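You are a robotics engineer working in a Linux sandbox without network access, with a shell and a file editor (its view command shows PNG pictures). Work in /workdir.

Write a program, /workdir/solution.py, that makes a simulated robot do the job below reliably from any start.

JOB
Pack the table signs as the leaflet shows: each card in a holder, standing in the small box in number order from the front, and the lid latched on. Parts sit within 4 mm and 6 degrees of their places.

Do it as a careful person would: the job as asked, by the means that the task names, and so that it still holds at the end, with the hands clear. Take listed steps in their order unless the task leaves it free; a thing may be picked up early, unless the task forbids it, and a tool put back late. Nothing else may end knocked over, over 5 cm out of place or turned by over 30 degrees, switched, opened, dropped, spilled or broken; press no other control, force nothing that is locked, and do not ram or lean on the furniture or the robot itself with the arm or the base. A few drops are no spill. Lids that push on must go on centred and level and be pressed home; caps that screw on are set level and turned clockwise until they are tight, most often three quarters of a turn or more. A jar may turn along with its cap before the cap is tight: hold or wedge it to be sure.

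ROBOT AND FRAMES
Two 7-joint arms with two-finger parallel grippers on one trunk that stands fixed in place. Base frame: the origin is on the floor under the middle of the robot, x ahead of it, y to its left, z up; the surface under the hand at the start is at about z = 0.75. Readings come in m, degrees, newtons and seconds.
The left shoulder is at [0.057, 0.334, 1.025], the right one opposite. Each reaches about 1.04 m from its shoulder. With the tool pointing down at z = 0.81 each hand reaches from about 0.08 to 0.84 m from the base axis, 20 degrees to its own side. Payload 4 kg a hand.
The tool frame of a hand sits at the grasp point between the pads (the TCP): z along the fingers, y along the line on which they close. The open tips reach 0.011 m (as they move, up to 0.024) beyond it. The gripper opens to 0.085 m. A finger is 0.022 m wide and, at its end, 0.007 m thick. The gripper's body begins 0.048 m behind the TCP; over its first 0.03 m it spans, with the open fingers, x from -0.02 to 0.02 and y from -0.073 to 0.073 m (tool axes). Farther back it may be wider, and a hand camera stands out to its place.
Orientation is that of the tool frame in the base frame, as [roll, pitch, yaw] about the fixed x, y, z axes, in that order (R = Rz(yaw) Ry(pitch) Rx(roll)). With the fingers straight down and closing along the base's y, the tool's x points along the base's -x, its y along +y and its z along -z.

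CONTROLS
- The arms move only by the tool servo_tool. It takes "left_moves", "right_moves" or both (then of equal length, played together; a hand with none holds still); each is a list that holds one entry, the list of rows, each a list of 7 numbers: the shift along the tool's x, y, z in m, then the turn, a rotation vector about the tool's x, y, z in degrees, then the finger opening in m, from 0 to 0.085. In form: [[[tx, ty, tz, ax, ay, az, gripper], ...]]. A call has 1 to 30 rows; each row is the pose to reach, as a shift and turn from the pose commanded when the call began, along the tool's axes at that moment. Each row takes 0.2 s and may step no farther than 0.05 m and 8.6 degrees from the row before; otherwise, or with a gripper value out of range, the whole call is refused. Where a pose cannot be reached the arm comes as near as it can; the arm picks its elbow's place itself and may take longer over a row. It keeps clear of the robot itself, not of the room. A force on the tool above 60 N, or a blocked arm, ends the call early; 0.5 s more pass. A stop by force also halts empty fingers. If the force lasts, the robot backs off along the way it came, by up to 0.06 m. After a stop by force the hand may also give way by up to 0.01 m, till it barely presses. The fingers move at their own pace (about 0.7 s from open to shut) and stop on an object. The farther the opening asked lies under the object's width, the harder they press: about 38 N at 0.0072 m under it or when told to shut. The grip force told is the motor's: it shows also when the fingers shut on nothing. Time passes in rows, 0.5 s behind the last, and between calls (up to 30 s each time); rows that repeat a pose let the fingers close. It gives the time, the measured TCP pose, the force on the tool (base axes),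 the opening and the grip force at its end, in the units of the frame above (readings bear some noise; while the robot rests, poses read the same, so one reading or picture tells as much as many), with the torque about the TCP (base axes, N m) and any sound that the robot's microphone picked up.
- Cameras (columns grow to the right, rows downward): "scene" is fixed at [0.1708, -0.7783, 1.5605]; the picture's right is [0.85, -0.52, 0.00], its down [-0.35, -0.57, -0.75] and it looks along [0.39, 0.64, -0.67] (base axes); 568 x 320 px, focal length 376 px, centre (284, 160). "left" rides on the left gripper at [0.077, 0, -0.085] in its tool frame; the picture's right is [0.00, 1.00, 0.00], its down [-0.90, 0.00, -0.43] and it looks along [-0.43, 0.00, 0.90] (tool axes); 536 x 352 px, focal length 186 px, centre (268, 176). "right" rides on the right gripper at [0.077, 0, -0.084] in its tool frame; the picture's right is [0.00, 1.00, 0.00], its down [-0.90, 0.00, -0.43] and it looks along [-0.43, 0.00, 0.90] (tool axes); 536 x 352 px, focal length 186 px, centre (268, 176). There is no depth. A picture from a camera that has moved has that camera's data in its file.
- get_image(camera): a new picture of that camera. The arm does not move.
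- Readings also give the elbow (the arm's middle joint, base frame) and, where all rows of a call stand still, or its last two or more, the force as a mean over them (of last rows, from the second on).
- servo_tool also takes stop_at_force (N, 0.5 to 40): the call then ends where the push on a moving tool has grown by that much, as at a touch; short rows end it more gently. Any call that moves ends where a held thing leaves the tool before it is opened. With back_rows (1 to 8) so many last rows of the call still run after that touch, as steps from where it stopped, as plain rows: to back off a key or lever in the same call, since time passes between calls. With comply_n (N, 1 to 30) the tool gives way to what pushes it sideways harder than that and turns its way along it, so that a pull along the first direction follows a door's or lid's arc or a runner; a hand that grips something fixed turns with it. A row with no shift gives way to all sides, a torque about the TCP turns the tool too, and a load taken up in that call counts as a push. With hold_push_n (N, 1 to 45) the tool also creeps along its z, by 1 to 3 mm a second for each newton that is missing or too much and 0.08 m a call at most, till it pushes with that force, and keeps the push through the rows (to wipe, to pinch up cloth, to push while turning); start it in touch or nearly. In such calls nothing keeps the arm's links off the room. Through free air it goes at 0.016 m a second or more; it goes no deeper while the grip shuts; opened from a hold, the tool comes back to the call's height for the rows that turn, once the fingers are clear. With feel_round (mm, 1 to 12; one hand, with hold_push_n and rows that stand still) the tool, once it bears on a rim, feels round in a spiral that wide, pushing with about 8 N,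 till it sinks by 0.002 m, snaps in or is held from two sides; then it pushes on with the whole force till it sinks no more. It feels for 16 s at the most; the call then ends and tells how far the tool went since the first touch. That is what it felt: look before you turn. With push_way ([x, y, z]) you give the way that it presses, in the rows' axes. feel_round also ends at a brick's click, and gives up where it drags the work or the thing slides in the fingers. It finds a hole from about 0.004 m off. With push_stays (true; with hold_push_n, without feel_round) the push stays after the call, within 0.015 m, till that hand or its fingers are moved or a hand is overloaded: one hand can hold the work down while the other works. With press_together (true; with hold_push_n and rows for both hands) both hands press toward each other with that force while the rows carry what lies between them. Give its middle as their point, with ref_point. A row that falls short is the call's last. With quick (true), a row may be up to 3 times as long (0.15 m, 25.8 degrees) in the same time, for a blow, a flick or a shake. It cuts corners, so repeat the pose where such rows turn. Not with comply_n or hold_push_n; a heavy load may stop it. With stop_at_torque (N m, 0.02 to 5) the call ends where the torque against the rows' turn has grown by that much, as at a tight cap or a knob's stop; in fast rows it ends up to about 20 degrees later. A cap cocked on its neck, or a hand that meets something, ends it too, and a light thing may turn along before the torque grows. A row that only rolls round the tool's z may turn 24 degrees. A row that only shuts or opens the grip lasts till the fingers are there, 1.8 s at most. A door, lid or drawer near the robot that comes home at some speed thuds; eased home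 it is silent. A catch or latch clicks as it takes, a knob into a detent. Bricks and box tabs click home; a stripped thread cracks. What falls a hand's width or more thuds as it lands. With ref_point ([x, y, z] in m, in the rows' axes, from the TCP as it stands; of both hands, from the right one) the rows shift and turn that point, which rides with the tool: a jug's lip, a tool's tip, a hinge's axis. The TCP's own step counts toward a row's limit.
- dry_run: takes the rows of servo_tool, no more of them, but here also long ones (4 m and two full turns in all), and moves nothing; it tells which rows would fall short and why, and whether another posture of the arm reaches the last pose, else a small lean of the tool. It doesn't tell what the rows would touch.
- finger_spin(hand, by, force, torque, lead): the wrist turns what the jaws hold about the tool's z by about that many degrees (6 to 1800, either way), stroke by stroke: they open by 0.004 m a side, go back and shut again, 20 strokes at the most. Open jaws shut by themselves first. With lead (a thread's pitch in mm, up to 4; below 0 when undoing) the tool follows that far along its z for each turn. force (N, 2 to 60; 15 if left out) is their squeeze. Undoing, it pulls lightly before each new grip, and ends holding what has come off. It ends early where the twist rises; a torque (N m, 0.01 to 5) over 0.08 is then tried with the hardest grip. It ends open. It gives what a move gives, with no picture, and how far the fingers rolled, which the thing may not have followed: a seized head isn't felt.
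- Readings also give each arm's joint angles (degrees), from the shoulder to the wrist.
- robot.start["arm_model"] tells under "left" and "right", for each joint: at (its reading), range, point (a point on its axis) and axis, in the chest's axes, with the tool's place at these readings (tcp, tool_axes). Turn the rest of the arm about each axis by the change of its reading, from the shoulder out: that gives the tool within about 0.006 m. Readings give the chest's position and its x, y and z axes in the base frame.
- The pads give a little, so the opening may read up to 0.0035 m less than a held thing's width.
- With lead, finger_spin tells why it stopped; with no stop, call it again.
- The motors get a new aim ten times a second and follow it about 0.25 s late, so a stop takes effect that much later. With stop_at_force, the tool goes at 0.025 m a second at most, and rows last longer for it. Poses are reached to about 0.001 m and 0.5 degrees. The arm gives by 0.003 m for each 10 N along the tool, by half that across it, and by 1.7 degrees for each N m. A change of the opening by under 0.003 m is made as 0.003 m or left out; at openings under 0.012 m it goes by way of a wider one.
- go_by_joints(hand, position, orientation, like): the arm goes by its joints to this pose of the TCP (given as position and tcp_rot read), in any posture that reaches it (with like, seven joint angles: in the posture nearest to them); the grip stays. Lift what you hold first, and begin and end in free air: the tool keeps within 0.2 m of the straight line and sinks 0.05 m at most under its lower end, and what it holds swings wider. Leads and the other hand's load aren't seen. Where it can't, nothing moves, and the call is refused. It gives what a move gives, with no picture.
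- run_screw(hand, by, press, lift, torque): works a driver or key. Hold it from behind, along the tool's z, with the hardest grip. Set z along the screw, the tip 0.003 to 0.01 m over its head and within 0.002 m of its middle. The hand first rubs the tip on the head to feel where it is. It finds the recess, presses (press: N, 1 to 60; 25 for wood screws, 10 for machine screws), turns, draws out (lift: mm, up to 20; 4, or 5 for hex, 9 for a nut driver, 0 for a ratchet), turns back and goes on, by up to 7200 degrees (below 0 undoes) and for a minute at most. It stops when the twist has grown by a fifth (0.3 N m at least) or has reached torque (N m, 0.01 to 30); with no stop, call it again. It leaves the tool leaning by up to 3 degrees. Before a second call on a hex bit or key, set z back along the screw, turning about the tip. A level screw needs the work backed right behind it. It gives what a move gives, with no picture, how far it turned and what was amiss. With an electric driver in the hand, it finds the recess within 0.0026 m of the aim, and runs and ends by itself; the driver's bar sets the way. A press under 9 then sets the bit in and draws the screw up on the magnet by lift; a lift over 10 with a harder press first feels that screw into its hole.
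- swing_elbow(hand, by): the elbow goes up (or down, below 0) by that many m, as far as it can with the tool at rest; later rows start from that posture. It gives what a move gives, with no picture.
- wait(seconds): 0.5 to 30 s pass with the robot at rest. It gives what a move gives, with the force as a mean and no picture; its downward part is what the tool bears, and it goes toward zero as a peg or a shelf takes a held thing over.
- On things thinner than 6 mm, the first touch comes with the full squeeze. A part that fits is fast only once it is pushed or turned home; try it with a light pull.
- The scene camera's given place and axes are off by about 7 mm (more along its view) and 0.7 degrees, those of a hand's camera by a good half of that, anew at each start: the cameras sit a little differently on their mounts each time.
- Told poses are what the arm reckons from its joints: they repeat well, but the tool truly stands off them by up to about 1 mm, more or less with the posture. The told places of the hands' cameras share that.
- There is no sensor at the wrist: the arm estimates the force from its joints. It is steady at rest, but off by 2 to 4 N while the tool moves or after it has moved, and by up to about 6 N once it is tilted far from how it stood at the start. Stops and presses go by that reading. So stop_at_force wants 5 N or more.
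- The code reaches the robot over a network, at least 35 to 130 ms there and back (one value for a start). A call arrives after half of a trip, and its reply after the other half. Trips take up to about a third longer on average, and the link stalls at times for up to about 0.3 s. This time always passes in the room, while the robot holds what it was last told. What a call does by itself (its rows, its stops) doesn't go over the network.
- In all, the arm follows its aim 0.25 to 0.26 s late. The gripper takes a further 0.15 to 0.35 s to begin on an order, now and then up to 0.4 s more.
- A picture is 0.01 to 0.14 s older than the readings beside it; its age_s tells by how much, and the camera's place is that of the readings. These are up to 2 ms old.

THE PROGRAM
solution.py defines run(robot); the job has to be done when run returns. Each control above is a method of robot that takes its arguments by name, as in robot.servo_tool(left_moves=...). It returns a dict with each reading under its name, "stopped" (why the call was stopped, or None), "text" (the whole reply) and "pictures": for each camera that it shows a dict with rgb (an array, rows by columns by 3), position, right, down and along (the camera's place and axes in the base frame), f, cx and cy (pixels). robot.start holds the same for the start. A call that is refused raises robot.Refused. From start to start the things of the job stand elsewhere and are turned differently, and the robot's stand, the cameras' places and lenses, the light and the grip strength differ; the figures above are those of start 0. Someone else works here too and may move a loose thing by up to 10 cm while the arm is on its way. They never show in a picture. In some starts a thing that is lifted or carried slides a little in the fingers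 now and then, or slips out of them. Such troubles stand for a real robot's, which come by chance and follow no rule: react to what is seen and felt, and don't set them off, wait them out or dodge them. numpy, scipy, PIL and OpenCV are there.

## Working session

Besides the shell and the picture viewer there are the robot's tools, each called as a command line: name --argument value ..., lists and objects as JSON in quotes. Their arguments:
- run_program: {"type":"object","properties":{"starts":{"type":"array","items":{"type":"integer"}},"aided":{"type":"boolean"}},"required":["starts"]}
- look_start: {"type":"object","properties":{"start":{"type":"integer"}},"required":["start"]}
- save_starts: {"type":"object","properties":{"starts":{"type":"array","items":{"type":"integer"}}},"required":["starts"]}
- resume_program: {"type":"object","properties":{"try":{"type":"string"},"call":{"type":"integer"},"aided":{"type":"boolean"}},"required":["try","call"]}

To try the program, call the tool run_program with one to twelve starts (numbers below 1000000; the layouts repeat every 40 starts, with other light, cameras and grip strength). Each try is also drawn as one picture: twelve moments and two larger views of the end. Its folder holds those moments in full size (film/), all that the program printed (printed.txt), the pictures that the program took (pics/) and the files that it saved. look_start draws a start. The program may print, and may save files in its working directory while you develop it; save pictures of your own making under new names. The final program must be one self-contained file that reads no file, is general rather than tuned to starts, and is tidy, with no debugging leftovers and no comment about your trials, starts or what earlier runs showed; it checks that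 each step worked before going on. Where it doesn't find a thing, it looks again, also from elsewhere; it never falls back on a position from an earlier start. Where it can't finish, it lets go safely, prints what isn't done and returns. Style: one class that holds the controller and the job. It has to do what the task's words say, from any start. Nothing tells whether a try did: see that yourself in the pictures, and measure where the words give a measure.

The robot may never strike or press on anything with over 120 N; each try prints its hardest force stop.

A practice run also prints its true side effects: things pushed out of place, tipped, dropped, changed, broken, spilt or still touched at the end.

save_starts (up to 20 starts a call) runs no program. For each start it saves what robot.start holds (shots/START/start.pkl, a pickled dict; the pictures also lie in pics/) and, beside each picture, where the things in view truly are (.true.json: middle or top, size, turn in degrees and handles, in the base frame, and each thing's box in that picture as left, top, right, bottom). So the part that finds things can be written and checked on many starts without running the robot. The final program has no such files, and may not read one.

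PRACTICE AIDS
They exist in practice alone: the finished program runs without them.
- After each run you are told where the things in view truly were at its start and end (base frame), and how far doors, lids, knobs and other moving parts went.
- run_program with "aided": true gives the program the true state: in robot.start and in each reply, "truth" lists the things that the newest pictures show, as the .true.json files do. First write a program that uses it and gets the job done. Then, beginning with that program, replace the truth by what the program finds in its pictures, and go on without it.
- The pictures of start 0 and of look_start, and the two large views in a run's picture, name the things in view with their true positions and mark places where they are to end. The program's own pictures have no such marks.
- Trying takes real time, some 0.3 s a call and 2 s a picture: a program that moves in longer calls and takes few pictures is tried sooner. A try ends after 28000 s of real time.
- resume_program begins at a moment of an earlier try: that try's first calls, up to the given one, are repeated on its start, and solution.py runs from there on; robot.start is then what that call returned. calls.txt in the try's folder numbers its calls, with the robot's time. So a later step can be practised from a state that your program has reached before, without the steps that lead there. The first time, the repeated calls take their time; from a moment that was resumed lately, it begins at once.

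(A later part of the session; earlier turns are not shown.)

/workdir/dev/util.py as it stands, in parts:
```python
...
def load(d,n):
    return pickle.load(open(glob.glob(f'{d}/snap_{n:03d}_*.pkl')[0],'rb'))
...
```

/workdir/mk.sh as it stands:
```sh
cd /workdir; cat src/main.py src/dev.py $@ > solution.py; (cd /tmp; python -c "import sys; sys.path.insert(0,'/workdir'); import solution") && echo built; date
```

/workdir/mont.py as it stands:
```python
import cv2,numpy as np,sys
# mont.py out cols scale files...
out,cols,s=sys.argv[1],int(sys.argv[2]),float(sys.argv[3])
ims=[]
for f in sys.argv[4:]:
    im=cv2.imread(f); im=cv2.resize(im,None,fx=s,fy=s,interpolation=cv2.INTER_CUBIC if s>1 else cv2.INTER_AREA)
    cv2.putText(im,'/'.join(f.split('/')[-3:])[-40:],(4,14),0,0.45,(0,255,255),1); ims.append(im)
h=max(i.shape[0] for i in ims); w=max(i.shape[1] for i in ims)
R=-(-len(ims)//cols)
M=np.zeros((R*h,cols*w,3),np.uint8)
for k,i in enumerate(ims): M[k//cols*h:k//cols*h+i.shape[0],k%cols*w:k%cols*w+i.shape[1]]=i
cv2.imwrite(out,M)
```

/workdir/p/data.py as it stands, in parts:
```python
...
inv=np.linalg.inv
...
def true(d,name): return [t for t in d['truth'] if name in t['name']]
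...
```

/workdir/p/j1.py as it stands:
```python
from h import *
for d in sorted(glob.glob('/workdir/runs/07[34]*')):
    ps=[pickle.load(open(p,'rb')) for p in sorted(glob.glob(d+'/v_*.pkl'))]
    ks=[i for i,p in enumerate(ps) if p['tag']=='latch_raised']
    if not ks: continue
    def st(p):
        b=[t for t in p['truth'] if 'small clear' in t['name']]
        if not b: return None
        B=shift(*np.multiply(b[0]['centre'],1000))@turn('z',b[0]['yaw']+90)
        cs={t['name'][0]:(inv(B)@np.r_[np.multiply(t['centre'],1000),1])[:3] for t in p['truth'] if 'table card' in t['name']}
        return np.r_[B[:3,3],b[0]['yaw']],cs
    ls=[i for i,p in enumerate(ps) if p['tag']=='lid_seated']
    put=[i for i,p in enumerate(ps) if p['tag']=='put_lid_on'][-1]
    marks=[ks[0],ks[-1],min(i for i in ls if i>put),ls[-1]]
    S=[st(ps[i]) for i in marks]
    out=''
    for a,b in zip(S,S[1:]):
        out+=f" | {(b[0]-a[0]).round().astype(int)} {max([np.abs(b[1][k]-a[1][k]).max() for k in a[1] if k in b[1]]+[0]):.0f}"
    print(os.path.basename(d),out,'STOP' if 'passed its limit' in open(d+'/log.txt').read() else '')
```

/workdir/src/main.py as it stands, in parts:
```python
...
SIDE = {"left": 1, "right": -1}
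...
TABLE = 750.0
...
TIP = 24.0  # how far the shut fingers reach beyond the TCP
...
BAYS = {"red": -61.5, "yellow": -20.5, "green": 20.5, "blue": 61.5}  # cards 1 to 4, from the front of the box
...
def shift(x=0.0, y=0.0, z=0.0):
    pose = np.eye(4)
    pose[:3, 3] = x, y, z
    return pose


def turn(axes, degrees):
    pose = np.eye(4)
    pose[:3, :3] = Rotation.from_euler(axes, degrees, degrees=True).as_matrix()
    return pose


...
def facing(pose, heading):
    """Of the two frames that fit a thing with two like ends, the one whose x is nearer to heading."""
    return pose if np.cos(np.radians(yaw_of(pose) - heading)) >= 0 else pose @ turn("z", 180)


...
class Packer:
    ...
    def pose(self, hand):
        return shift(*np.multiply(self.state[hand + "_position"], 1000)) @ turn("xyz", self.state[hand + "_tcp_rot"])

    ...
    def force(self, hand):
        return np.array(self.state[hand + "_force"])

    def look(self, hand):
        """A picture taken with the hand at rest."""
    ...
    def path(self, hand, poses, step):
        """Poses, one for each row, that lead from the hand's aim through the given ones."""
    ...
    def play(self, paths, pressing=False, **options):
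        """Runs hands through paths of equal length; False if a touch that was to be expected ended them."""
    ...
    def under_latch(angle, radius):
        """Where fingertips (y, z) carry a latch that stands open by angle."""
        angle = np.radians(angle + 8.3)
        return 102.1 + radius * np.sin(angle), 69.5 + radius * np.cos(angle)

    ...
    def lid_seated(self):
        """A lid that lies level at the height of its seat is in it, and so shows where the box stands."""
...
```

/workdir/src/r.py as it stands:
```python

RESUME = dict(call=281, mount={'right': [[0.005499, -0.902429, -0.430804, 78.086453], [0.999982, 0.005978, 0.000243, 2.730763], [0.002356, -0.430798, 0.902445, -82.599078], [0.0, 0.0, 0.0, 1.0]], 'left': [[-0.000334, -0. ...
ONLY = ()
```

```bash
cd /workdir/p; python j1.py; cd ..; for s in 133 134 135 136 137; do echo == $s; grep -h "push\|shut_latches" runs/074_start$s/log.txt | tail -9 | cut -c1-170; done
```

```text
073_start120  | [0 1 0 0] 1 | [0 0 0 0] 0 | [ 1 -2  0  0] 1 
073_start121  | [0 0 0 0] 1 | [1 0 0 0] 1 | [ 2 -1  0 -1] 2 STOP
073_start122  | [0 0 0 0] 0 | [0 0 0 0] 2 | [ 4 -1  0  0] 2 STOP
073_start123  | [0 0 0 0] 1 | [0 0 0 0] 0 | [ 1 -1  0  0] 1 
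073_start124  | [0 0 0 0] 1 | [0 0 0 0] 0 | [ 1 -3  0  0] 1 
073_start126  | [1 0 0 0] 1 | [0 0 0 0] 0 | [ 1 -2  0 -1] 1 
073_start127  | [0 0 0 0] 0 | [0 0 0 0] 0 | [ 0 -1  0  0] 1 
073_start129  | [0 0 0 0] 1 | [0 0 0 0] 0 | [ 1 -1  0  0] 2 
073_start130  | [0 0 0 0] 1 | [0 0 0 0] 0 | [ 1 -1  0  0] 1 
073_start131  | [0 0 0 0] 1 | [0 0 0 0] 0 | [ 3 -9  0  0] 3 
074_start125  | [0 0 0 0] 0 | [0 0 0 0] 0 | [ 5 -2  0 -1] 2 STOP
074_start128  | [0 0 0 0] 1 | [0 0 0 0] 0 | [6 0 0 0] 3 STOP
074_start132  | [0 1 0 0] 1 | [0 0 0 0] 0 | [ 0 -3  0  1] 3 
074_start133  | [0 0 0 0] 1 | [0 0 0 0] 0 | [ 1 -1  0  0] 3 
074_start134  | [0 1 0 0] 1 | [0 0 0 0] 0 | [ 0 -3  0 -1] 2 
074_start135  | [0 0 0 0] 1 | [0 0 0 0] 0 | [ 0 -1  0  0] 3 
074_start136  | [0 0 0 0] 1 | [0 0 0 0] 0 | [ 2  0  0 -1] 1 
074_start137  | [0 1 0 0] 1 | [0 0 0 0] 0 | [ 1 -2  0  0] 1 
074_start138  | [0 1 0 0] 1 | [0 0 0 0] 0 | [ 2 -1  0  0] 2 STOP
074_start139  | [0 1 0 0] 1 | [0 0 0 0] 0 | [ 4 -2  0  2] 2 
074_start140  | [0 1 0 0] 1 | [0 0 0 0] 0 | [-1 -4  0 -1] 3 
074_start141  | [0 0 0 0] 1 | [0 0 0 0] 0 | [-4 -2  0 -1] 1 
== 133
    push 319 [ -1.6  10.1   1.  115.1  91.8] [  -2.3   -3.4   -0.9 -113.8   94. ]
    push 320 [ -2.1  11.4   1.2 114.9  91.8] [  -2.    -5.4   -0.8 -113.8   94.1]
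    push 321 [ -2.2  13.7   1.6 114.6  91.9] [  -2.3   -8.6   -1.  -113.6   94.1]
    push 322 [ -1.8  15.7   1.7 114.1  91.9] [  -3.6  -10.9   -0.4 -113.6   94.1]
    push 323 [ -2.6  17.9   2.1 113.8  91.8] [  -3.5  -13.3   -0.4 -113.5   94. ]
    push 324 [ -2.3  18.7   2.1 113.7  91.9] [  -3.5  -14.7    0.  -113.3   94. ]
    call 325 t 605.7 shut_latches ['heard: click, click'] 
    push 325 [ -3.8  20.3   2.3 112.   92.3] [  -3.3  -14.6   -0.1 -111.6   94.4]
== 134
    push 291 [ -0.4   9.6   1.3 115.5  93. ] [   2.7   -3.3   -1.5 -114.3   93.3]
    push 292 [ -0.5  11.4   1.2 115.4  92.5] [   2.6   -5.2   -1.6 -114.1   93.4]
    push 293 [ -2.2  14.2   1.3 114.8  92.2] [   2.    -8.7   -1.4 -114.1   93.4]
    push 294 [ -1.4  14.9   0.  114.4  91.7] [   3.7   -9.8   -0.9 -114.1   92.9]
    push 295 [ -1.3  17.3   0.  113.8  91.7] [   2.6  -12.9   -0.8 -114.3   92.9]
    push 296 [ -2.2  20.4   0.4 113.5  91.8] [   1.9  -14.8   -0.9 -114.2   93. ]
    push 297 [ -2.1  16.3  -1.1 113.4  91.7] [   3.   -13.6   -0.8 -114.3   93. ]
    call 298 t 513.6 shut_latches ['heard: click, click'] 
    push 298 [ -1.4  21.2   2.8 111.6  91.6] [   1.8  -17.3    0.2 -112.2   93.6]
== 135
    push 326 [  0.8   8.8   0.3 114.1  93.7] [   0.1   -7.9   -2.  -114.6   92. ]
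    push 327 [  0.4  10.2   0.3 114.   93.8] [   0.5   -9.9   -1.6 -114.5   92. ]
    push 328 [  1.2  11.9   0.  114.   93.4] [   0.4  -12.2   -1.  -114.4   92.1]
    push 329 [  1.1  14.5  -0.2 114.1  93.6] [   0.6  -14.3   -1.  -114.    92.2]
    call 330 t 588.1 shut_latches ['heard: click'] 
    push 330 [  0.6  15.2   1.9 112.6  94. ] [   0.7  -15.7   -0.9 -113.2   92.1]
    call 331 t 589.1 shut_latches ['heard: click'] 
    push 331 [  0.3  16.4   2.  112.3  94.8] [   0.5  -17.2   -0.3 -111.6   92.6]
== 136
    push 300 [  1.    8.8   1.5 113.9  92.9] [   0.7   -4.9    0.8 -114.    94.1]
    push 301 [  1.3  10.3   0.9 113.9  92.8] [   1.    -6.7    0.7 -113.8   94. ]
    call 302 t 565.5 shut_latches ['heard: click'] 
    push 302 [  1.9  10.9   0.5 112.1  93.3] [   0.4   -8.4    1.6 -113.4   93.9]
    push 303 [  0.8  13.9   0.6 112.2  93.3] [   0.2  -11.2    1.8 -113.1   94. ]
    push 304 [ -0.   16.3   0.9 112.3  93.2] [   1.4  -12.9    1.8 -112.8   94. ]
    call 305 t 568.4 shut_latches ['heard: click'] 
    push 305 [  0.7  17.8   0.4 111.5  93.1] [   1.4  -12.9    2.9 -111.5   94.8]
== 137
    push 256 [ -1.5  12.1  -1.1 114.2  93. ] [  -3.6   -8.2    2.6 -114.4   94.5]
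    push 257 [ -2.2  15.6  -0.2 113.8  93.1] [  -4.3  -10.5    2.5 -114.1   94.6]
    call 258 t 446.5 shut_latches ['heard: click'] 
    push 258 [ -1.8  15.   -0.3 112.9  92.8] [  -3.6  -11.6    1.8 -112.8   94.7]
    push 259 [ -2.6  18.7   0.5 112.2  93. ] [  -5.2  -14.5    3.7 -113.3   94.6]
    call 260 t 448.6 shut_latches ['heard: click'] 
    push 260 [ -0.9  18.3   0.4 110.   93.7] [  -4.5  -16.1    3.2 -113.7   94.7]
```

```bash
cd /workdir; ls runs/074_start132 | grep -v "^v_"; cat p/sum.py; cat p/h.py; python - <<'E'
import pickle,glob
d=pickle.load(open(sorted(glob.glob('/workdir/runs/074_start132/v_*lid_seated.pkl'))[-1],'rb'))
for t in d['truth']: print(t)
E
```

```text
calls.txt
film
film.png
joints.txt
log.txt
pics
printed.txt
solution.py
"""sum.py RUN: short report of a batch from its folders."""
import sys,glob
for d in sorted(glob.glob(f'/workdir/runs/{sys.argv[1]}_*'),key=lambda d:int(d.split('start')[1])):
    print('==',d.split('/')[-1]); print(open(d+'/printed.txt').read().strip())
import sys,glob,pickle,os
sys.path.insert(0,'/workdir/src')
import data
from data import plane,grid,tile,as_frame,true,true_box
from main import *
import main
np.set_printoptions(precision=1,suppress=True,linewidth=170)
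def files(tag,runs): return sorted(glob.glob(f'/workdir/runs/{runs}*/v_*_{tag}.pkl'))
def V(f):
    if not f.endswith('pkl'):
        r,n=f.split(':'); f=glob.glob(f'/workdir/runs/{r}/v_{int(n):03d}_*.pkl')[0]
    d=pickle.load(open(f,'rb')); rgb=cv2.imread(f[:-3]+'png')[...,::-1].copy()
    if 'mount' not in d: d['mount']=data.cal(os.path.dirname(f),d['hand'])
    h=d['hand']; v=view_of(rgb,d['poses'][h]@d['mount'],finger_mask(d['mount'],d['gaps'][h],rgb.shape[:2]))
    d['rgb']=rgb; d['cam']=v.camera; d['name']='/'.join(f.split('/')[-2:])[:-4]; v.d=d; return v
def pairs(tag,runs):
    fs=files(tag,runs); out=[]; k=0
    while k<len(fs)-1:
        a,b=fs[k],fs[k+1]
        if os.path.dirname(a)==os.path.dirname(b) and int(os.path.basename(b)[2:5])==int(os.path.basename(a)[2:5])+1: out.append((a,b)); k+=2
        else: k+=1
    return out
def truths(vs,name):
    out=[]
    for v in vs:
        for t in v.d['truth']:
            if name in t['name'] and t not in out: out.append(t)
    return out
def draw(view,model,pose,im=None,s=2,kind='pale'):
    if im is None: im=cv2.resize(view.d['rgb'][...,::-1],None,fx=s,fy=s,interpolation=cv2.INTER_CUBIC)
    r,w=responses(view,model,pose[None],kind,0.8)
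    q=((model[:,0]@pose.T)[:,:3]-view.camera[:3,3])@view.camera[:3,:3]; uv=CENTRE+FOCAL*q[:,:2]/q[:,2:]
    for (u,v),a,b in zip(uv,r[0],w[0]):
        if b>0.3: cv2.circle(im,(int(((u+.5)*s-.5)*8),int(((v+.5)*s-.5)*8)),8,(0,255,0) if a>0.4 else (0,255,255) if a>0 else (0,0,255),-1,shift=3)
    return im
{'name': 'small clear box', 'centre': [0.601, -0.083, 0.797], 'size': [0.222, 0.208, 0.095], 'yaw': -87.0, 'tilt': 0, 'foot_top_z': [0.75, 0.845]}
{'name': 'lid with the black handle', 'centre': [0.601, -0.084, 0.85], 'size': [0.206, 0.218, 0.038], 'yaw': -87.0, 'tilt': 0, 'foot_top_z': [0.831, 0.869]}
{'name': 'acrylic sign holder', 'centre': [0.58, -0.085, 0.785], 'size': [0.148, 0.036, 0.062], 'yaw': -87.0, 'tilt': 0, 'foot_top_z': [0.754, 0.816]}
{'name': 'red table card', 'centre': [0.539, -0.087, 0.793], 'size': [0.14, 0.002, 0.07], 'yaw': -87.0, 'tilt': 0, 'foot_top_z': [0.758, 0.828]}
{'name': 'acrylic sign holder', 'centre': [0.662, -0.081, 0.785], 'size': [0.148, 0.036, 0.062], 'yaw': -87.0, 'tilt': 0, 'foot_top_z': [0.754, 0.816]}
{'name': 'yellow table card', 'centre': [0.58, -0.086, 0.793], 'size': [0.14, 0.002, 0.07], 'yaw': -87.0, 'tilt': 0, 'foot_top_z': [0.758, 0.828]}
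{'name': 'acrylic sign holder', 'centre': [0.539, -0.086, 0.785], 'size': [0.148, 0.036, 0.062], 'yaw': -87.0, 'tilt': 0, 'foot_top_z': [0.754, 0.816]}
{'name': 'green table card', 'centre': [0.621, -0.084, 0.793], 'size': [0.14, 0.002, 0.07], 'yaw': -87.0, 'tilt': 0, 'foot_top_z': [0.758, 0.828]}
{'name': 'acrylic sign holder', 'centre': [0.621, -0.083, 0.785], 'size': [0.148, 0.036, 0.062], 'yaw': -87.0, 'tilt': 0, 'foot_top_z': [0.754, 0.816]}
{'name': 'blue table card', 'centre': [0.661, -0.082, 0.793], 'size': [0.14, 0.002, 0.07], 'yaw': -87.0, 'tilt': 0, 'foot_top_z': [0.758, 0.828]}
{'name': 'right latch of the small box', 'centre': [0.606, -0.19, 0.84], 'handles': [[0.606, -0.196, 0.85]], 'moves': 'turns', 'axis': [1.0, 0.05, 0.0], 'pivot': [0.606, -0.19, 0.824], 'now': -0.0, 'shut_open': [0.0, 158.0]}
{'name': 'left latch of the small box', 'centre': [0.596, 0.025, 0.84], 'handles': [[0.596, 0.031, 0.85]], 'moves': 'turns', 'axis': [-1.0, -0.05, 0.0], 'pivot': [0.596, 0.025, 0.824], 'now': 0.0, 'shut_open': [0.0, 158.0]}
{'name': 'marker pack', 'centre': [0.565, 0.435, 0.759], 'size': [0.135, 0.05, 0.019], 'yaw': -3.0, 'tilt': 0, 'foot_top_z': [0.75, 0.769]}
{'name': 'brown kit box left front ear', 'centre': [0.517, 0.591, 0.751], 'handles': [[0.528, 0.568, 0.751]], 'moves': 'turns', 'axis': [-1.0, 0.0, 0.0], 'pivot': [0.516, 0.62, 0.751], 'now': -0.0, 'shut_open': [90.0, 0.0]}
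{'name': 'card rack', 'centre': [0.562, 0.326, 0.76], 'size': [0.122, 0.114, 0.02], 'yaw': -5.0, 'tilt': 0, 'foot_top_z': [0.75, 0.77]}
{'name': 'brown kit box inner wall', 'centre': [0.64, 0.531, 0.751], 'handles': [[0.64, 0.513, 0.751]], 'moves': 'turns', 'axis': [-1.0, 0.0, 0.0], 'pivot': [0.64, 0.557, 0.751], 'now': -0.0, 'shut_open': [90.0, 0.0]}
```

```bash
cd /workdir/p; cat > fin.py <<'E'
from h import *
for d in sorted(glob.glob(f'/workdir/runs/{sys.argv[1]}*')):
    ps=[pickle.load(open(p,'rb')) for p in sorted(glob.glob(d+'/v_*.pkl'))[-3:]]
    T=[p['truth'] for p in ps if p['tag']=='lid_seated']
    if not T: continue
    T=T[-1]
    b=[t for t in T if 'small clear' in t['name']][0]
    B=shift(*np.multiply(b['centre'],1000))@turn('z',b['yaw']+90)
    rel=lambda t:(inv(B)@np.r_[np.multiply(t['centre'],1000),1])[:3]
    out=os.path.basename(d)
    for c in BAYS:
        t=[t for t in T if c+' table' in t['name']]
        if t: e=rel(t[0])-(BAYS[c],0,-4); out+=f" {c[0]}{e.round().astype(int)}t{t[0]['tilt']:.0f}y{(t[0]['yaw']-b['yaw']+180)%360-180:.0f}"
    hs=sorted([rel(t) for t in T if 'holder' in t['name']],key=first)
    out+=' H %.1f'%max(norm((h-(x,0,-12))) for h,x in zip(hs,BAYS.values()))
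    print(out)
E
python fin.py 07[34]
```

```text
073_start120 r[1 2 0]t0y0 y[0 2 0]t0y0 g[1 1 0]t0y0 b[0 2 0]t0y0 H 1.8
073_start121 r[0 0 0]t0y0 y[-1 -1  0]t0y1 g[-1 -1  0]t0y1 b[-1  0  0]t0y0 H 1.4
073_start122 r[2 0 0]t0y0 y[0 1 0]t0y0 g[-1  0  0]t0y1 b[0 1 0]t0y-180 H 2.1
073_start123 r[0 1 0]t0y0 y[-1  1  0]t0y0 g[-1  1  0]t0y0 b[0 0 0]t0y-1 H 0.9
073_start124 r[ 0 -1  0]t0y0 y[ 0 -1  0]t0y0 g[0 0 0]t0y0 b[0 0 0]t0y0 H 1.2
073_start126 r[-1  1  0]t0y0 y[-1  2  0]t0y0 g[-1  0  0]t0y0 b[1 0 0]t0y0 H 1.2
073_start127 r[-1  0  0]t0y0 y[-1  1  0]t0y0 g[ 0 -1  0]t0y0 b[-1  0  0]t0y0 H 1.0
073_start129 r[1 1 0]t0y0 y[1 2 0]t0y0 g[1 1 0]t0y0 b[ 0 -1  0]t0y-1 H 1.3
073_start130 r[0 0 0]t0y179 y[-1  1  0]t0y-1 g[0 1 0]t0y0 b[-1  1  0]t0y0 H 1.2
073_start131 r[ 1 -1  0]t0y1 y[0 0 0]t0y1 g[ 0 -1  0]t0y1 b[-1  2  0]t0y1 H 1.7
074_start125 r[0 0 0]t0y1 y[-1  2  0]t0y0 g[-1  2  0]t0y0 b[-2  1  0]t0y-180 H 1.9
074_start128 r[ 0 -2  0]t0y1 y[-1 -1  0]t0y0 g[-1 -1  0]t0y0 b[ 0 -1  0]t0y0 H 1.9
074_start132 r[-1 -1  0]t0y0 y[-1 -2  0]t0y0 g[-1 -2  0]t0y0 b[-2 -2  0]t0y0 H 1.3
074_start133 r[ 0 -1  0]t0y-1 y[ 0 -1  0]t0y0 g[ 0 -1  0]t0y-1 b[ 0 -1  0]t0y0 H 0.5
074_start134 r[ 1 -1  0]t0y-1 y[0 3 0]t0y-1 g[0 2 0]t0y-1 b[0 1 0]t0y0 H 1.8
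074_start135 r[ 0 -2  0]t0y0 y[ 0 -1  0]t0y1 g[ 0 -1  0]t0y1 b[-1 -2  0]t0y0 H 1.4
074_start136 r[-1  0  0]t0y0 y[-1  1  0]t0y-1 g[-2  1  0]t0y0 b[-1  1  0]t0y0 H 2.0
074_start137 r[-1  0  0]t0y-1 y[0 0 0]t0y-1 g[-1  0  0]t0y0 b[-1 -1  0]t0y-1 H 1.1
074_start138 r[-1  0  0]t0y0 y[-1 -2  0]t0y0 g[-1 -1  0]t0y0 b[-1 -1  0]t0y-1 H 1.1
074_start139 r[1 1 0]t0y-1 y[1 1 0]t0y0 g[1 1 0]t0y0 b[0 1 0]t0y0 H 1.8
074_start140 r[0 2 0]t0y0 y[0 1 0]t0y0 g[0 2 0]t0y0 b[-2  2  0]t0y0 H 2.1
074_start141 r[ 0 -1  0]t0y0 y[0 0 0]t0y1 g[-2  2  0]t0y0 b[-1  1  0]t0y0 H 1.9
```

```bash
cd /workdir/p; cat > /tmp/a.py <<'E'
import sys; sys.path.insert(0,'/workdir/p')
from h import *
for r,c in (('073_start122','blue'),('073_start130','red'),('074_start125','blue')):
    last=None; print(r)
    for p in sorted(glob.glob(f'/workdir/runs/{r}/v_*.pkl')):
        d=pickle.load(open(p,'rb'))
        for t in d['truth'] or []:
            if c+' table' in t['name']:
                s=(t['centre'],t['yaw'],t['tilt'])
                if last is None or abs(s[1]-last[1])>15 or abs(s[2]-last[2])>15: print('  ',os.path.basename(p),s)
                last=s
E
python /tmp/a.py; ls /workdir/shots | head -50 | tr '\n' ' '; python - <<'E'
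import json,glob
for s in sorted(glob.glob('/workdir/shots/*'))[:40]:
    T=[t for f in glob.glob(s+'/pics/*scene.true.json') for t in (lambda j: j if isinstance(j,list) else j.get('things',j))(json.load(open(f)))]
    print(s.split('/')[-1],[(t['name'][0],t['yaw']) for t in T if isinstance(t,dict) and 'table card' in t['name']],end='; ')
E
```

```text
073_start122
   v_001_survey.pkl ([0.514, 0.282, 0.791], 5.0, 3)
   v_064_insert_card.pkl ([0.62, -0.116, 0.901], 73.0, 0)
073_start130
   v_001_survey.pkl ([0.589, 0.211, 0.791], 3.0, 3)
   v_037_survey.pkl ([0.606, 0.027, 0.751], -10.0, 90)
   v_046_measure_card.pkl ([0.624, 0.01, 0.907], 15.0, 12)
   v_047_insert_card.pkl ([0.574, -0.2, 0.902], 84.0, 0)
074_start125
   v_001_survey.pkl ([0.644, 0.335, 0.791], 9.0, 3)
   v_065_survey.pkl ([0.574, 0.187, 0.751], -10.0, 90)
   v_081_see_flat.pkl ([0.546, 0.169, 0.751], -14.0, 90)
   v_084_measure_card.pkl ([0.562, 0.178, 0.893], 15.0, 3)
   v_085_insert_card.pkl ([0.62, -0.04, 0.901], 90.0, 0)
0 1 10 11 12 13 14 15 16 17 18 19 2 20 21 22 23 24 25 26 27 28 29 3 30 31 32 33 34 35 36 37 38 39 4 5 6 7 8 9 0 [('r', -10.0), ('y', -10.0), ('g', -10.0), ('b', -10.0)]; 1 [('r', 7.0), ('y', 7.0), ('g', 7.0), ('b', 7.0)]; 10 [('r', 3.0), ('y', 3.0), ('g', 3.0), ('b', 3.0)]; 11 [('r', 6.0), ('y', 6.0), ('g', 6.0), ('b', 6.0)]; 12 [('r', -5.0), ('y', -5.0), ('g', -5.0), ('b', -5.0)]; 13 [('r', -5.0), ('y', -5.0), ('g', -5.0), ('b', -5.0)]; 14 [('r', -3.0), ('y', -3.0), ('g', -3.0), ('b', -3.0)]; 15 [('r', -4.0), ('y', -4.0), ('g', -4.0), ('b', -4.0)]; 16 [('r', -20.0), ('y', -20.0), ('g', -20.0), ('b', -20.0)]; 17 [('r', -10.0), ('y', -10.0), ('g', -10.0), ('b', -10.0)]; 18 [('r', -11.0), ('y', -11.0), ('g', -11.0), ('b', -11.0)]; 19 [('r', 15.0), ('y', 15.0), ('g', 15.0), ('b', 15.0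)]; 2 [('r', 5.0), ('y', 5.0), ('g', 5.0), ('b', 5.0)]; 20 [('r', -7.0), ('y', -7.0), ('g', -7.0), ('b', -7.0)]; 21 [('r', -22.0), ('y', -22.0), ('g', -22.0), ('b', -22.0)]; 22 [('r', -20.0), ('y', -20.0), ('g', -20.0), ('b', -20.0)]; 23 [('r', 8.0), ('y', 8.0), ('g', 8.0), ('b', 8.0)]; 24 [('r', -11.0), ('y', -11.0), ('g', -11.0), ('b', -11.0)]; 25 [('r', 0.0), ('y', 0.0), ('g', 0.0), ('b', 0.0)]; 26 [('r', -9.0), ('y', -9.0), ('g', -9.0), ('b', -9.0)]; 27 [('r', 6.0), ('y', 6.0), ('g', 6.0), ('b', 6.0)]; 28 [('r', -13.0), ('y', -13.0), ('g', -13.0), ('b', -13.0)]; 29 [('r', -14.0), ('y', -14.0), ('g', -14.0), ('b', -14.0)]; 3 [('r', -7.0), ('y', -7.0), ('g', -7.0), ('b', -7.0)]; 30 [('r', 0.0), ('y', 0.0), ('g', 0.0), ('b', 0.0)]; 31 [('r', -10.0), ('y', -10.0), ('g', -10.0), ('b', -10.0)]; 32 [('r', -21.0), ('y', -21.0), ('g', -21.0), ('b', -21.0)]; 33 [('r', -12.0), ('y', -12.0), ('g', -12.0), ('b', -12.0)]; 34 [('r', 9.0), ('y', 9.0), ('g', 9.0), ('b', 9.0)]; 35 [('r', -14.0), ('y', -14.0), ('g', -14.0), ('b', -14.0)]; 36 [('r', -21.0), ('y', -21.0), ('g', -21.0), ('b', -21.0)]; 37 [('r', 12.0), ('y', 12.0), ('g', 12.0), ('b', 12.0)]; 38 [('r', -11.0), ('y', -11.0), ('g', -11.0), ('b', -11.0)]; 39 [('r', 1.0), ('y', 1.0), ('g', 1.0), ('b', 1.0)]; 4 [('r', -10.0), ('y', -10.0), ('g', -10.0), ('b', -10.0)]; 5 [('r', 9.0), ('y', 9.0), ('g', 9.0), ('b', 9.0)]; 6 [('r', 16.0), ('y', 16.0), ('g', 16.0), ('b', 16.0)]; 7 [('r', -7.0), ('y', -7.0), ('g', -7.0), ('b', -7.0)]; 8 [('r', 9.0), ('y', 9.0), ('g', 9.0), ('b', 9.0)]; 9 [('r', -15.0), ('y', -15.0), ('g', -15.0), ('b', -15.0)]; 
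```

```bash
cd /workdir; ls runs/074_start125/v_*.png | sed -n '56,90p' | xargs -n1 basename | tr '\n' ' '; python mont.py v/a.png 3 1 runs/074_start125/v_001_survey.png runs/074_start125/v_002_survey.png runs/074_start125/v_081_see_flat.png runs/074_start125/v_084_measure_card.png runs/074_start125/v_085_insert_card.png runs/074_start125/v_056*.png
```

```text
v_054_card_seated.png v_055_card_seated.png v_056_take_card.png v_057_survey.png v_058_survey.png v_059_survey.png v_060_survey.png v_061_card_seated.png v_062_card_seated.png v_063_take_card.png v_064_take_card.png v_065_survey.png v_066_survey.png v_067_survey.png v_068_survey.png v_069_card_seated.png v_070_card_seated.png v_071_see_flat.png v_072_see_flat.png v_073_see_flat.png v_074_survey.png v_075_survey.png v_076_survey.png v_077_survey.png v_078_card_seated.png v_079_card_seated.png v_080_see_flat.png v_081_see_flat.png v_082_see_flat.png v_083_see_flat.png v_084_measure_card.png v_085_insert_card.png v_086_insert_card.png v_087_card_seated.png v_088_card_seated.png 
```

View /workdir/v/a.png

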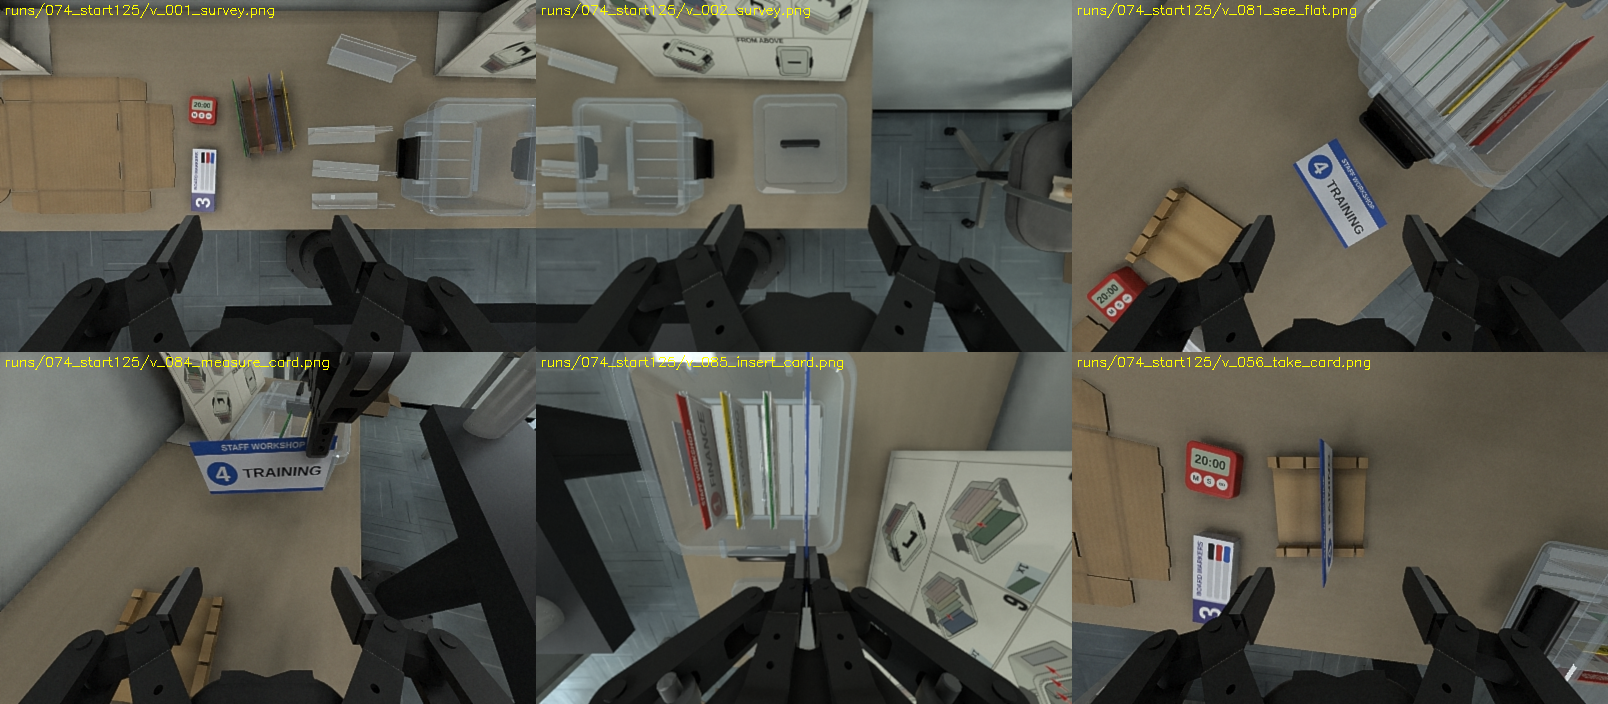

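```bash
cd /workdir; for r in 073_start121 073_start122 074_start125 074_start128 074_start138; do echo == $r; grep -B5 -A3 "passed its limit" runs/$r/log.txt | cut -c1-200; n=$(grep "passed its limit" runs/$r/log.txt | awk '{print $2}' | tail -1); grep -E "^ *$n\b" runs/$r/calls.txt | cut -c1-400; done
```

```text
== 073_start121
 73 lid_seated    LID       pale   q 0.77 step [-0.1  0.1 -1.2  0.1  0.2  0.2] err [-0.5  0.7  0.8] yaw -0.4 tilt 0
 74 see_latch     SHUT_BOX  pale   q 0.75 step [0.  0.1 0.  0.  0.  0. ] err [-1.3 -0.4  0. ] yaw -0.2 tilt 0
 74 latch right 62 true [65.4]
 75 see_latch     SHUT_BOX  pale   q 0.62 step [ 0.  0.  0.  0.  0. -0.] err [-0.8 -3.1  0. ] yaw -0.9 tilt 0
 75 latch left 64 true [63.8]
    call 281 t 490.6 shut_latches ['heard: click, click'] stopped in row 2 (left hand): the force on the tool passed its limit a
 77 lid_seated    LID       pale   q 0.79 step [-0.4  0.1 -1.5  0.2  0.4 -0.1] err [0.5 0.1 0.5] yaw 0.2 tilt 0
 78 see_latch     SHUT_BOX  pale   q 0.75 step [-0.  0.  0.  0.  0.  0.] err [-1.7  1.2  0. ] yaw -0.1 tilt 0
 78 latch right 4 true [-0.0]
281 490.6 s servo_tool
== 073_start122
 86 see_latch     SHUT_BOX  pale   q 0.76 step [-0.  0.  0.  0.  0.  0.] err [-0.9 -1.9  0. ] yaw 0.4 tilt 0
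 86 latch right 60 true [67.2]
 87 see_latch     SHUT_BOX  pale   q 0.85 step [-0.1 -0.   0.   0.   0.  -0. ] err [-0.5 -1.6  0. ] yaw 0.4 tilt 0
 87 latch left 78 true [67.6]
    call 302 t 556.8 shut_latches ['heard: click'] 
    call 307 t 561.9 shut_latches ['heard: click'] stopped in row 2 (right hand): the force on the tool passed its limit 
 89 lid_seated    LID       pale   q 0.76 step [-0.1  0.1 -1.6  0.1  0.3 -0.9] err [0.1 0.9 0.4] yaw 0.2 tilt 0
 90 see_latch     SHUT_BOX  pale   q 0.74 step [-0.  -0.   0.   0.   0.  -0.1] err [-0.5  3.   0. ] yaw 0.3 tilt 0
 90 latch right 0 true [-0.0]
307 561.9 s servo_tool
== 074_start125
    call 415 t 756.4 shut_latches ['heard: click'] 
    push 415 [ -1.9  14.   -1.6 114.3  93.1] [  -1.9  -14.4    2.4 -111.9   93.7]
    push 416 [ -3.1  15.6   0.4 114.4  92.6] [  -3.   -15.9    2.6 -111.7   93.8]
    push 417 [ -3.1  18.2  -0.1 114.2  92.6] [  -3.8  -19.5    3.  -111.7   93.8]
    push 418 [ -2.8  21.3   0.7 113.9  92.5] [  -3.9  -22.5    3.5 -111.5   93.8]
    call 419 t 760.7 shut_latches ['heard: click'] stopped in row 2 (left hand): the force on the tool passed its limit a
110 lid_seated    LID       pale   q 0.83 step [ 0.2 -0.  -0.9 -0.2  0.6 -0. ] err [0.3 0.3 1.1] yaw -0.1 tilt 0
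111 see_latch     SHUT_BOX  pale   q 0.81 step [-0.  0.  0.  0.  0.  0.] err [-0.6  0.9  0. ] yaw -0.1 tilt 0
111 latch right -4 true [-0.0]
419 760.7 s servo_tool
== 074_start128
    push 400 [ -1.7  16.2  -1.9 115.4  93.9] [  -3.2  -21.4    0.4 -112.7   93.5]
    call 401 t 748.6 shut_latches ['heard: click'] 
    push 401 [ -1.5  17.1  -1.6 114.4  93.9] [  -2.2  -23.    -0.2 -111.9   93.1]
    push 402 [ -3.1  20.4   0.4 114.3  93.9] [  -2.7  -26.3    0.5 -111.8   93.2]
    push 403 [ -2.5  22.7   0.1 114.7  94. ] [  -3.1  -28.9    0.8 -111.1   93.3]
    call 404 t 751.7 shut_latches ['heard: click'] stopped in row 2 (right hand): the force on the tool passed its limit 
118 lid_seated    LID       pale   q 0.80 step [ 0.1  0.3 -1.4  0.1  0.2  0.4] err [0.  0.5 0.6] yaw -0.5 tilt 0
119 see_latch     SHUT_BOX  pale   q 0.80 step [-0.  -0.1  0.   0.   0.   0. ] err [ 0.8 -0.4  0. ] yaw 0.8 tilt 0
119 latch right 2 true [-0.0]
404 751.7 s servo_tool
== 074_start138
    call 293 t 506.5 shut_latches ['heard: click'] 
    push 293 [ -2.7  11.    1.1 113.8  93.6] [  -3.   -11.4    1.7 -111.1   93.6]
    push 294 [ -3.2  13.1   1.9 113.6  93.6] [  -4.4  -15.5    2.9 -111.    93.6]
    push 295 [ -3.4  15.3   2.2 113.4  93.6] [  -3.9  -17.     2.7 -111.1   93.6]
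    push 296 [ -4.6  17.5   2.7 113.6  93.7] [  -3.8  -20.7    2.7 -110.8   93.7]
    call 297 t 510.7 shut_latches ['heard: click'] stopped in row 2 (left hand): the force on the tool passed its limit a
 84 lid_seated    LID       pale   q 0.66 step [-0.4 -0.  -2.1 -0.   0.3 -0.9] err [ 0.9  1.5 -0.1] yaw 0.3 tilt 0
 85 see_latch     SHUT_BOX  pale   q 0.62 step [-0.   0.1  0.   0.   0.  -0. ] err [-2.1 -1.8  0. ] yaw 0.4 tilt 0
 85 latch right -2 true [-0.0]
297 510.7 s servo_tool
```

```bash
cd /workdir; cat > src/x14.py <<'E'
import re
class X(Dev):
    dx = 0
    def beside(self, hand, y, z):
        return shift(*self.box[:2, 0] * self.dx) @ super().beside(hand, y, z)
    def tell(self):
        self.look("left")
        T = self.state["truth"]
        now = {t["name"][:9]: np.r_[np.multiply(t["centre"], 1000), t.get("yaw") or 0] for t in T if "lid w" in t["name"] or "table card" in t["name"] or "small clear" in t["name"]}
        old, self.was = getattr(self, "was", now), now
        box = now["small cle"] - old["small cle"]
        rel = max(np.abs(now[k] - old[k] - box)[:3].max() for k in now if k in old)
        ang = [next((round(t["now"]) for t in T if h + " latch" in t["name"]), -1) for h in SIDE]
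        self.truebox = facing(shift(*now["small cle"][:2], TABLE) @ turn("z", now["small cle"][3] + 90), 0)
        return f"{ang[0]}/{ang[1]}" + (f"<{box[0]:.0f},{box[1]:.0f},{box[2]:.0f};{rel:.0f}>" if np.abs(box[:3]).max() > 1.2 or rel > 1.2 or box[2] else "")
    def note(self, reply):
        if reply.get("stopped"): print("  STOP", re.sub(r".*passed its limit", "", reply["stopped"])[:60])
        return super().note(reply)
    def both(self, points):
        return self.play({hand: [self.beside(hand, *point) for point in points] for hand in SIDE}, pressing=True)
    def tips(self):
        return " ".join(str(np.r_[(inv(self.box) @ np.r_[self.force(h), 0])[1:3], (inv(self.box) @ self.pose(h) @ (11, 0, TIP, 1))[1:3]]) for h in SIDE)
    def reopen(self):
        self.dx = 0
        self.both([(135, 92), (135, 95), (140, 108), (130, 114), (116, 112), (113, 106), (113, 103), (114, 100), (116, 98), (119, 96), (122, 93), (125, 90), (127, 86), (128, 82), (130, 90), (150, 100), (165, 85), (155, 72), (140, 60), (130, 54)])
        s = self.tell(); self.box = self.truebox
        return s
    def push(self, z, tell=False):
        rest = {hand: self.force(hand) for hand in SIDE}
        self.clicks = 0
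        for y in range(114 + (z > 96) * 4, 80, -2):
            ok = self.both([(y + 1, z), (y, z)])
            if tell: print("   ", y, self.clicks, self.tips(), self.tell())
            if not ok or self.clicks >= 2: break
            if max(norm(self.force(hand) - rest[hand]) for hand in SIDE) > 46: break
        self.play({hand: [shift(*self.box[:2, 1] * SIDE[hand] * back) @ self.aim[hand] for back in range(4, 41, 4)] for hand in SIDE}, pressing=True)
        return y
    def run(self):
        self.covered = True
        for h in SIDE: self.aim[h] = self.beside(h, 130, 54)
        self.tell()
        self.dx = 30
        self.both([(130, 54)] * 2)
        for angle in range(105, 15, -10):
            self.both([self.under_latch(a, 29.5) for a in (angle, angle - 5)]); print(angle - 5, self.tips(), self.tell())
        self.push(99, True); print(self.tell(), "open", self.reopen())
        self.both([self.under_latch(angle, 29.5) for angle in range(105, 40, -5)] + [(122, 88.5), (120, 90), (118, 91.5), (116, 92.5)]); print(self.tips(), self.tell())
        self.push(94, True); print(self.tell())
E
sh mk.sh src/r.py src/x14.py
```

```text
built
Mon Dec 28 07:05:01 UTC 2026
```

resume_program --try "075_start138" --call 286 --aided true

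```text
start 138: the program ran to its end; ended at 557 s after 90 calls; force stops 0; side effects: sign lid is still touched; picture: runs/082_start138/film.png
truly, at the start (base frame, m): small clear box middle [0.609, -0.097, 0.797], turned -105.0 degrees; lid with the black handle middle [0.619, -0.389, 0.769], turned 112.0 degrees; acrylic sign holder middle [0.516, 0.153, 0.781], turned -76.0 degrees; red table card middle [0.754, 0.319, 0.791], turned -11.0 degrees; acrylic sign holder middle [0.601, 0.153, 0.781], turned -86.0 degrees; yellow table card middle [0.743, 0.26, 0.791], turned -11.0 degrees; acrylic sign holder middle [0.677, 0.129, 0.781], turned -95.0 degrees; green table card middle [0.759, 0.349, 0.791], turned -11.0 degrees; acrylic sign holder middle [0.808, 0.084, 0.781], turned -70.0 degrees; blue table card middle [0.748, 0.286, 0.791], turned -11.0 degrees; marker pack middle [0.565, 0.435, 0.759], turned -3.0 degrees; right latch of the small box middle [0.58, -0.207, 0.81], turned to 158.0 degrees (shut 0.0, open 158.0); left latch of the small box middle [0.639, 0.012, 0.81], turned to 158.0 degrees (shut 0.0, open 158.0); red timer middle [0.715, 0.435, 0.759], turned -95.0 degrees; card rack middle [0.751, 0.303, 0.76], turned -11.0 degrees; brown kit box inner wall middle [0.64, 0.531, 0.751], turned to -0.0 degrees (shut 90.0, open 0.0)
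truly, at the end (base frame, m): small clear box middle [0.598, -0.098, 0.797], turned -110.0 degrees; lid with the black handle middle [0.549, -0.217, 0.922], turned -142.0 degrees; acrylic sign holder middle [0.58, -0.091, 0.785], turned -110.0 degrees; red table card middle [0.54, -0.077, 0.793], turned -110.0 degrees; acrylic sign holder middle [0.655, -0.119, 0.785], turned -110.0 degrees; yellow table card middle [0.58, -0.09, 0.793], turned -110.0 degrees; acrylic sign holder middle [0.541, -0.078, 0.785], turned -110.0 degrees; green table card middle [0.618, -0.104, 0.793], turned -110.0 degrees; acrylic sign holder middle [0.617, -0.104, 0.785], turned -110.0 degrees; blue table card middle [0.655, -0.118, 0.793], turned -110.0 degrees; left latch of the small box middle [0.634, 0.003, 0.84], turned to -0.0 degrees (shut 0.0, open 158.0); right latch of the small box middle [0.562, -0.199, 0.84], turned to -0.0 degrees (shut 0.0, open 158.0); table sign leaflet middle [0.858, -0.266, 0.895], turned -90.0 degrees; card rack middle [0.753, 0.309, 0.76], turned -11.0 degrees; red timer middle [0.715, 0.435, 0.759], turned -95.0 degrees; marker pack middle [0.565, 0.435, 0.759], turned -3.0 degrees
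truly, parts that move: right latch of the small box turns from 0 (shut) to 158 (open) degrees: 158 at the start, 0 to 158 on the way, -0 at the end; left latch of the small box turns from 0 (shut) to 158 (open) degrees: 158 at the start, -0 to 158 on the way, -0 at the end; brown kit box inner wall turns from 90 (shut) to 0 (open) degrees: -0 at the start, -0 to -0 on the way, -0 at the end
.1   92.3] 15/44<0,0,0;3>
20 [  2.9  -0.9 118.3  94.3] [   0.2   -0.5 -115.8   95.3] 8/31<0,0,0;3>
    118 0 [ -0.6  -2.3 118.9  98.1] [   1.4   -0.9 -117.8   98. ] 8/30<-1,0,0;3>
    116 0 [  2.4  -0.8 118.6  98.8] [   0.6   -0.1 -115.3   98.2] 8/30<0,0,0;3>
    114 0 [  2.5  -0.2 117.7  99.5] [  -0.5    1.6 -113.8   98.6] 8/27<0,-1,0;2>
    112 0 [  3.1  -0.1 115.3  99.1] [  -0.9    0.3 -111.6   98.5] 8/22<-1,-2,0;3>
    110 0 [  4.3   0.8 114.4  99.4] [  -2.7    0.1 -109.9   99.1] 8/15
    108 0 [  5.5   0.  112.1  98.8] [  -2.7    1.6 -108.1   99. ] 8/8
    106 0 [  6.8   1.5 111.5  99. ] [  -4.4    1.4 -108.    98.9] 7/8
    104 0 [  9.    1.3 111.4  98.8] [  -7.6    3.5 -107.4   99. ] 7/6
    102 0 [ 11.1   1.4 111.1  98.9] [ -10.1    3.8 -107.1   99.1] 6/6
    100 1 [  6.3   1.3 106.4  99.6] [  -3.7    2.1 -101.   100.3] 7/0<-3,-3,0;5>
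    98 1 [  9.3   1.2 106.2  99.4] [  -6.2    2.1 -100.8  100.3] 6/0
    96 1 [ 11.2   1.  106.2  98.8] [  -9.6    3.  -100.5  100.4] 6/0<0,0,-1;1>
    94 1 [ 13.4   1.  106.1  98.8] [ -11.6    3.3 -100.4  100.4] 5/0
    92 2 [ 13.2   1.1 104.3  99.6] [ -14.7    5.6 -100.   100.5] 0/0
0/0<-1,0,0;17> open 0/0<0,0,0;27>
[ -0.2   1.  116.4  92.9] [  -1.8    0.2 -115.8   92.4] 0/0<0,0,0;24>
    114 0 [ -0.5   0.6 115.3  94. ] [  -1.4   -2.  -113.5   93.6] 0/0<0,0,0;2>
    112 0 [ -0.1   0.7 112.7  94. ] [  -0.    -1.  -112.    93.7] 0/0
    110 0 [  1.2   1.3 111.6  93.9] [  -3.1   -1.1 -111.5   93.5] 0/0<0,0,1;1>
    108 0 [  4.4   1.5 111.6  93.8] [  -6.2   -0.4 -111.4   93.6] 0/0
    106 0 [  6.7   1.8 111.5  93.8] [  -9.7    0.1 -111.3   93.6] 0/0
    104 0 [  8.9   0.5 112.   94.1] [ -14.     1.  -110.9   93.5] 0/0
    102 0 [ 11.1   0.9 112.7  93.7] [ -15.2    0.8 -109.7   93.3] 0/0
    100 0 [ 13.6   1.6 112.6  93.7] [ -18.7    1.3 -109.6   93.3] 0/0
    98 0 [ 15.9   2.3 112.9  93.8] [ -20.     1.4 -109.2   93.3] 0/0
    96 0 [ 18.5   2.1 113.6  93.7] [ -22.4    1.8 -108.7   93.5] 0/0
    94 0 [ 21.6   2.7 113.8  93.9] [ -25.7    2.2 -108.3   93.5] 0/0
    92 0 [ 23.9   3.3 114.8  94. ] [ -26.9    0.2 -107.4   93.3] 0/0<2,1,0;1>
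    90 0 [ 26.    3.4 114.8  94. ] [ -31.     1.  -107.3   93.2] 0/0
    88 0 [ 28.9   3.6 115.5  93.8] [ -35.4    2.  -106.6   93.1] 0/0
    86 0 [ 30.8   4.  115.5  93.7] [ -39.     2.9 -106.7   93.2] 0/0
    84 0 [ 33.3   4.7 116.2  93.8] [ -39.1    2.8 -105.6   93.3] 0/0
    82 0 [ 34.9   6.2 116.4  93.7] [ -42.4    3.4 -105.6   93.2] 0/0
0/0<-6,-2,-1;12>
t 557.1 calls 371 pictures 45
```

```bash
cd /workdir; head -14 runs/082_start138/printed.txt; python mont.py v/a.png 4 0.75 $(ls runs/082_start138/v_0*.png | head -12)
```

```text
100 [ -0.3   1.7 130.5  60.5] [  -0.6   -0.5 -129.9   60.3] 64/66
90 [ -0.7   0.  131.8  65.5] [   1.6   -1.5 -131.1   65.1] 64/66
80 [ -0.1   0.  131.8  70.3] [   1.1   -1.  -131.3   70.2] 64/66
70 [  0.    0.1 131.8  75.2] [   1.1   -0.6 -131.1   75.4] 64/66
60 [  0.    0.6 130.1  81. ] [   0.3   -1.6 -129.    80. ] 52/61<0,0,1;1>
50 [  0.5   0.  128.1  84.9] [  -0.4    0.  -127.    84.5] 42/50
40 [  0.6   0.7 124.7  89.1] [   0.1   -0.1 -123.6   88.9] 17/52<-5,6,0;133>
30 [ -0.3   0.  121.5  92.4] [  -0.2    0.3 -120.1   92.3] 15/44<0,0,0;3>
20 [  2.9  -0.9 118.3  94.3] [   0.2   -0.5 -115.8   95.3] 8/31<0,0,0;3>
    118 0 [ -0.6  -2.3 118.9  98.1] [   1.4   -0.9 -117.8   98. ] 8/30<-1,0,0;3>
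    116 0 [  2.4  -0.8 118.6  98.8] [   0.6   -0.1 -115.3   98.2] 8/30<0,0,0;3>
    114 0 [  2.5  -0.2 117.7  99.5] [  -0.5    1.6 -113.8   98.6] 8/27<0,-1,0;2>
    112 0 [  3.1  -0.1 115.3  99.1] [  -0.9    0.3 -111.6   98.5] 8/22<-1,-2,0;3>
    110 0 [  4.3   0.8 114.4  99.4] [  -2.7    0.1 -109.9   99.1] 8/15
```

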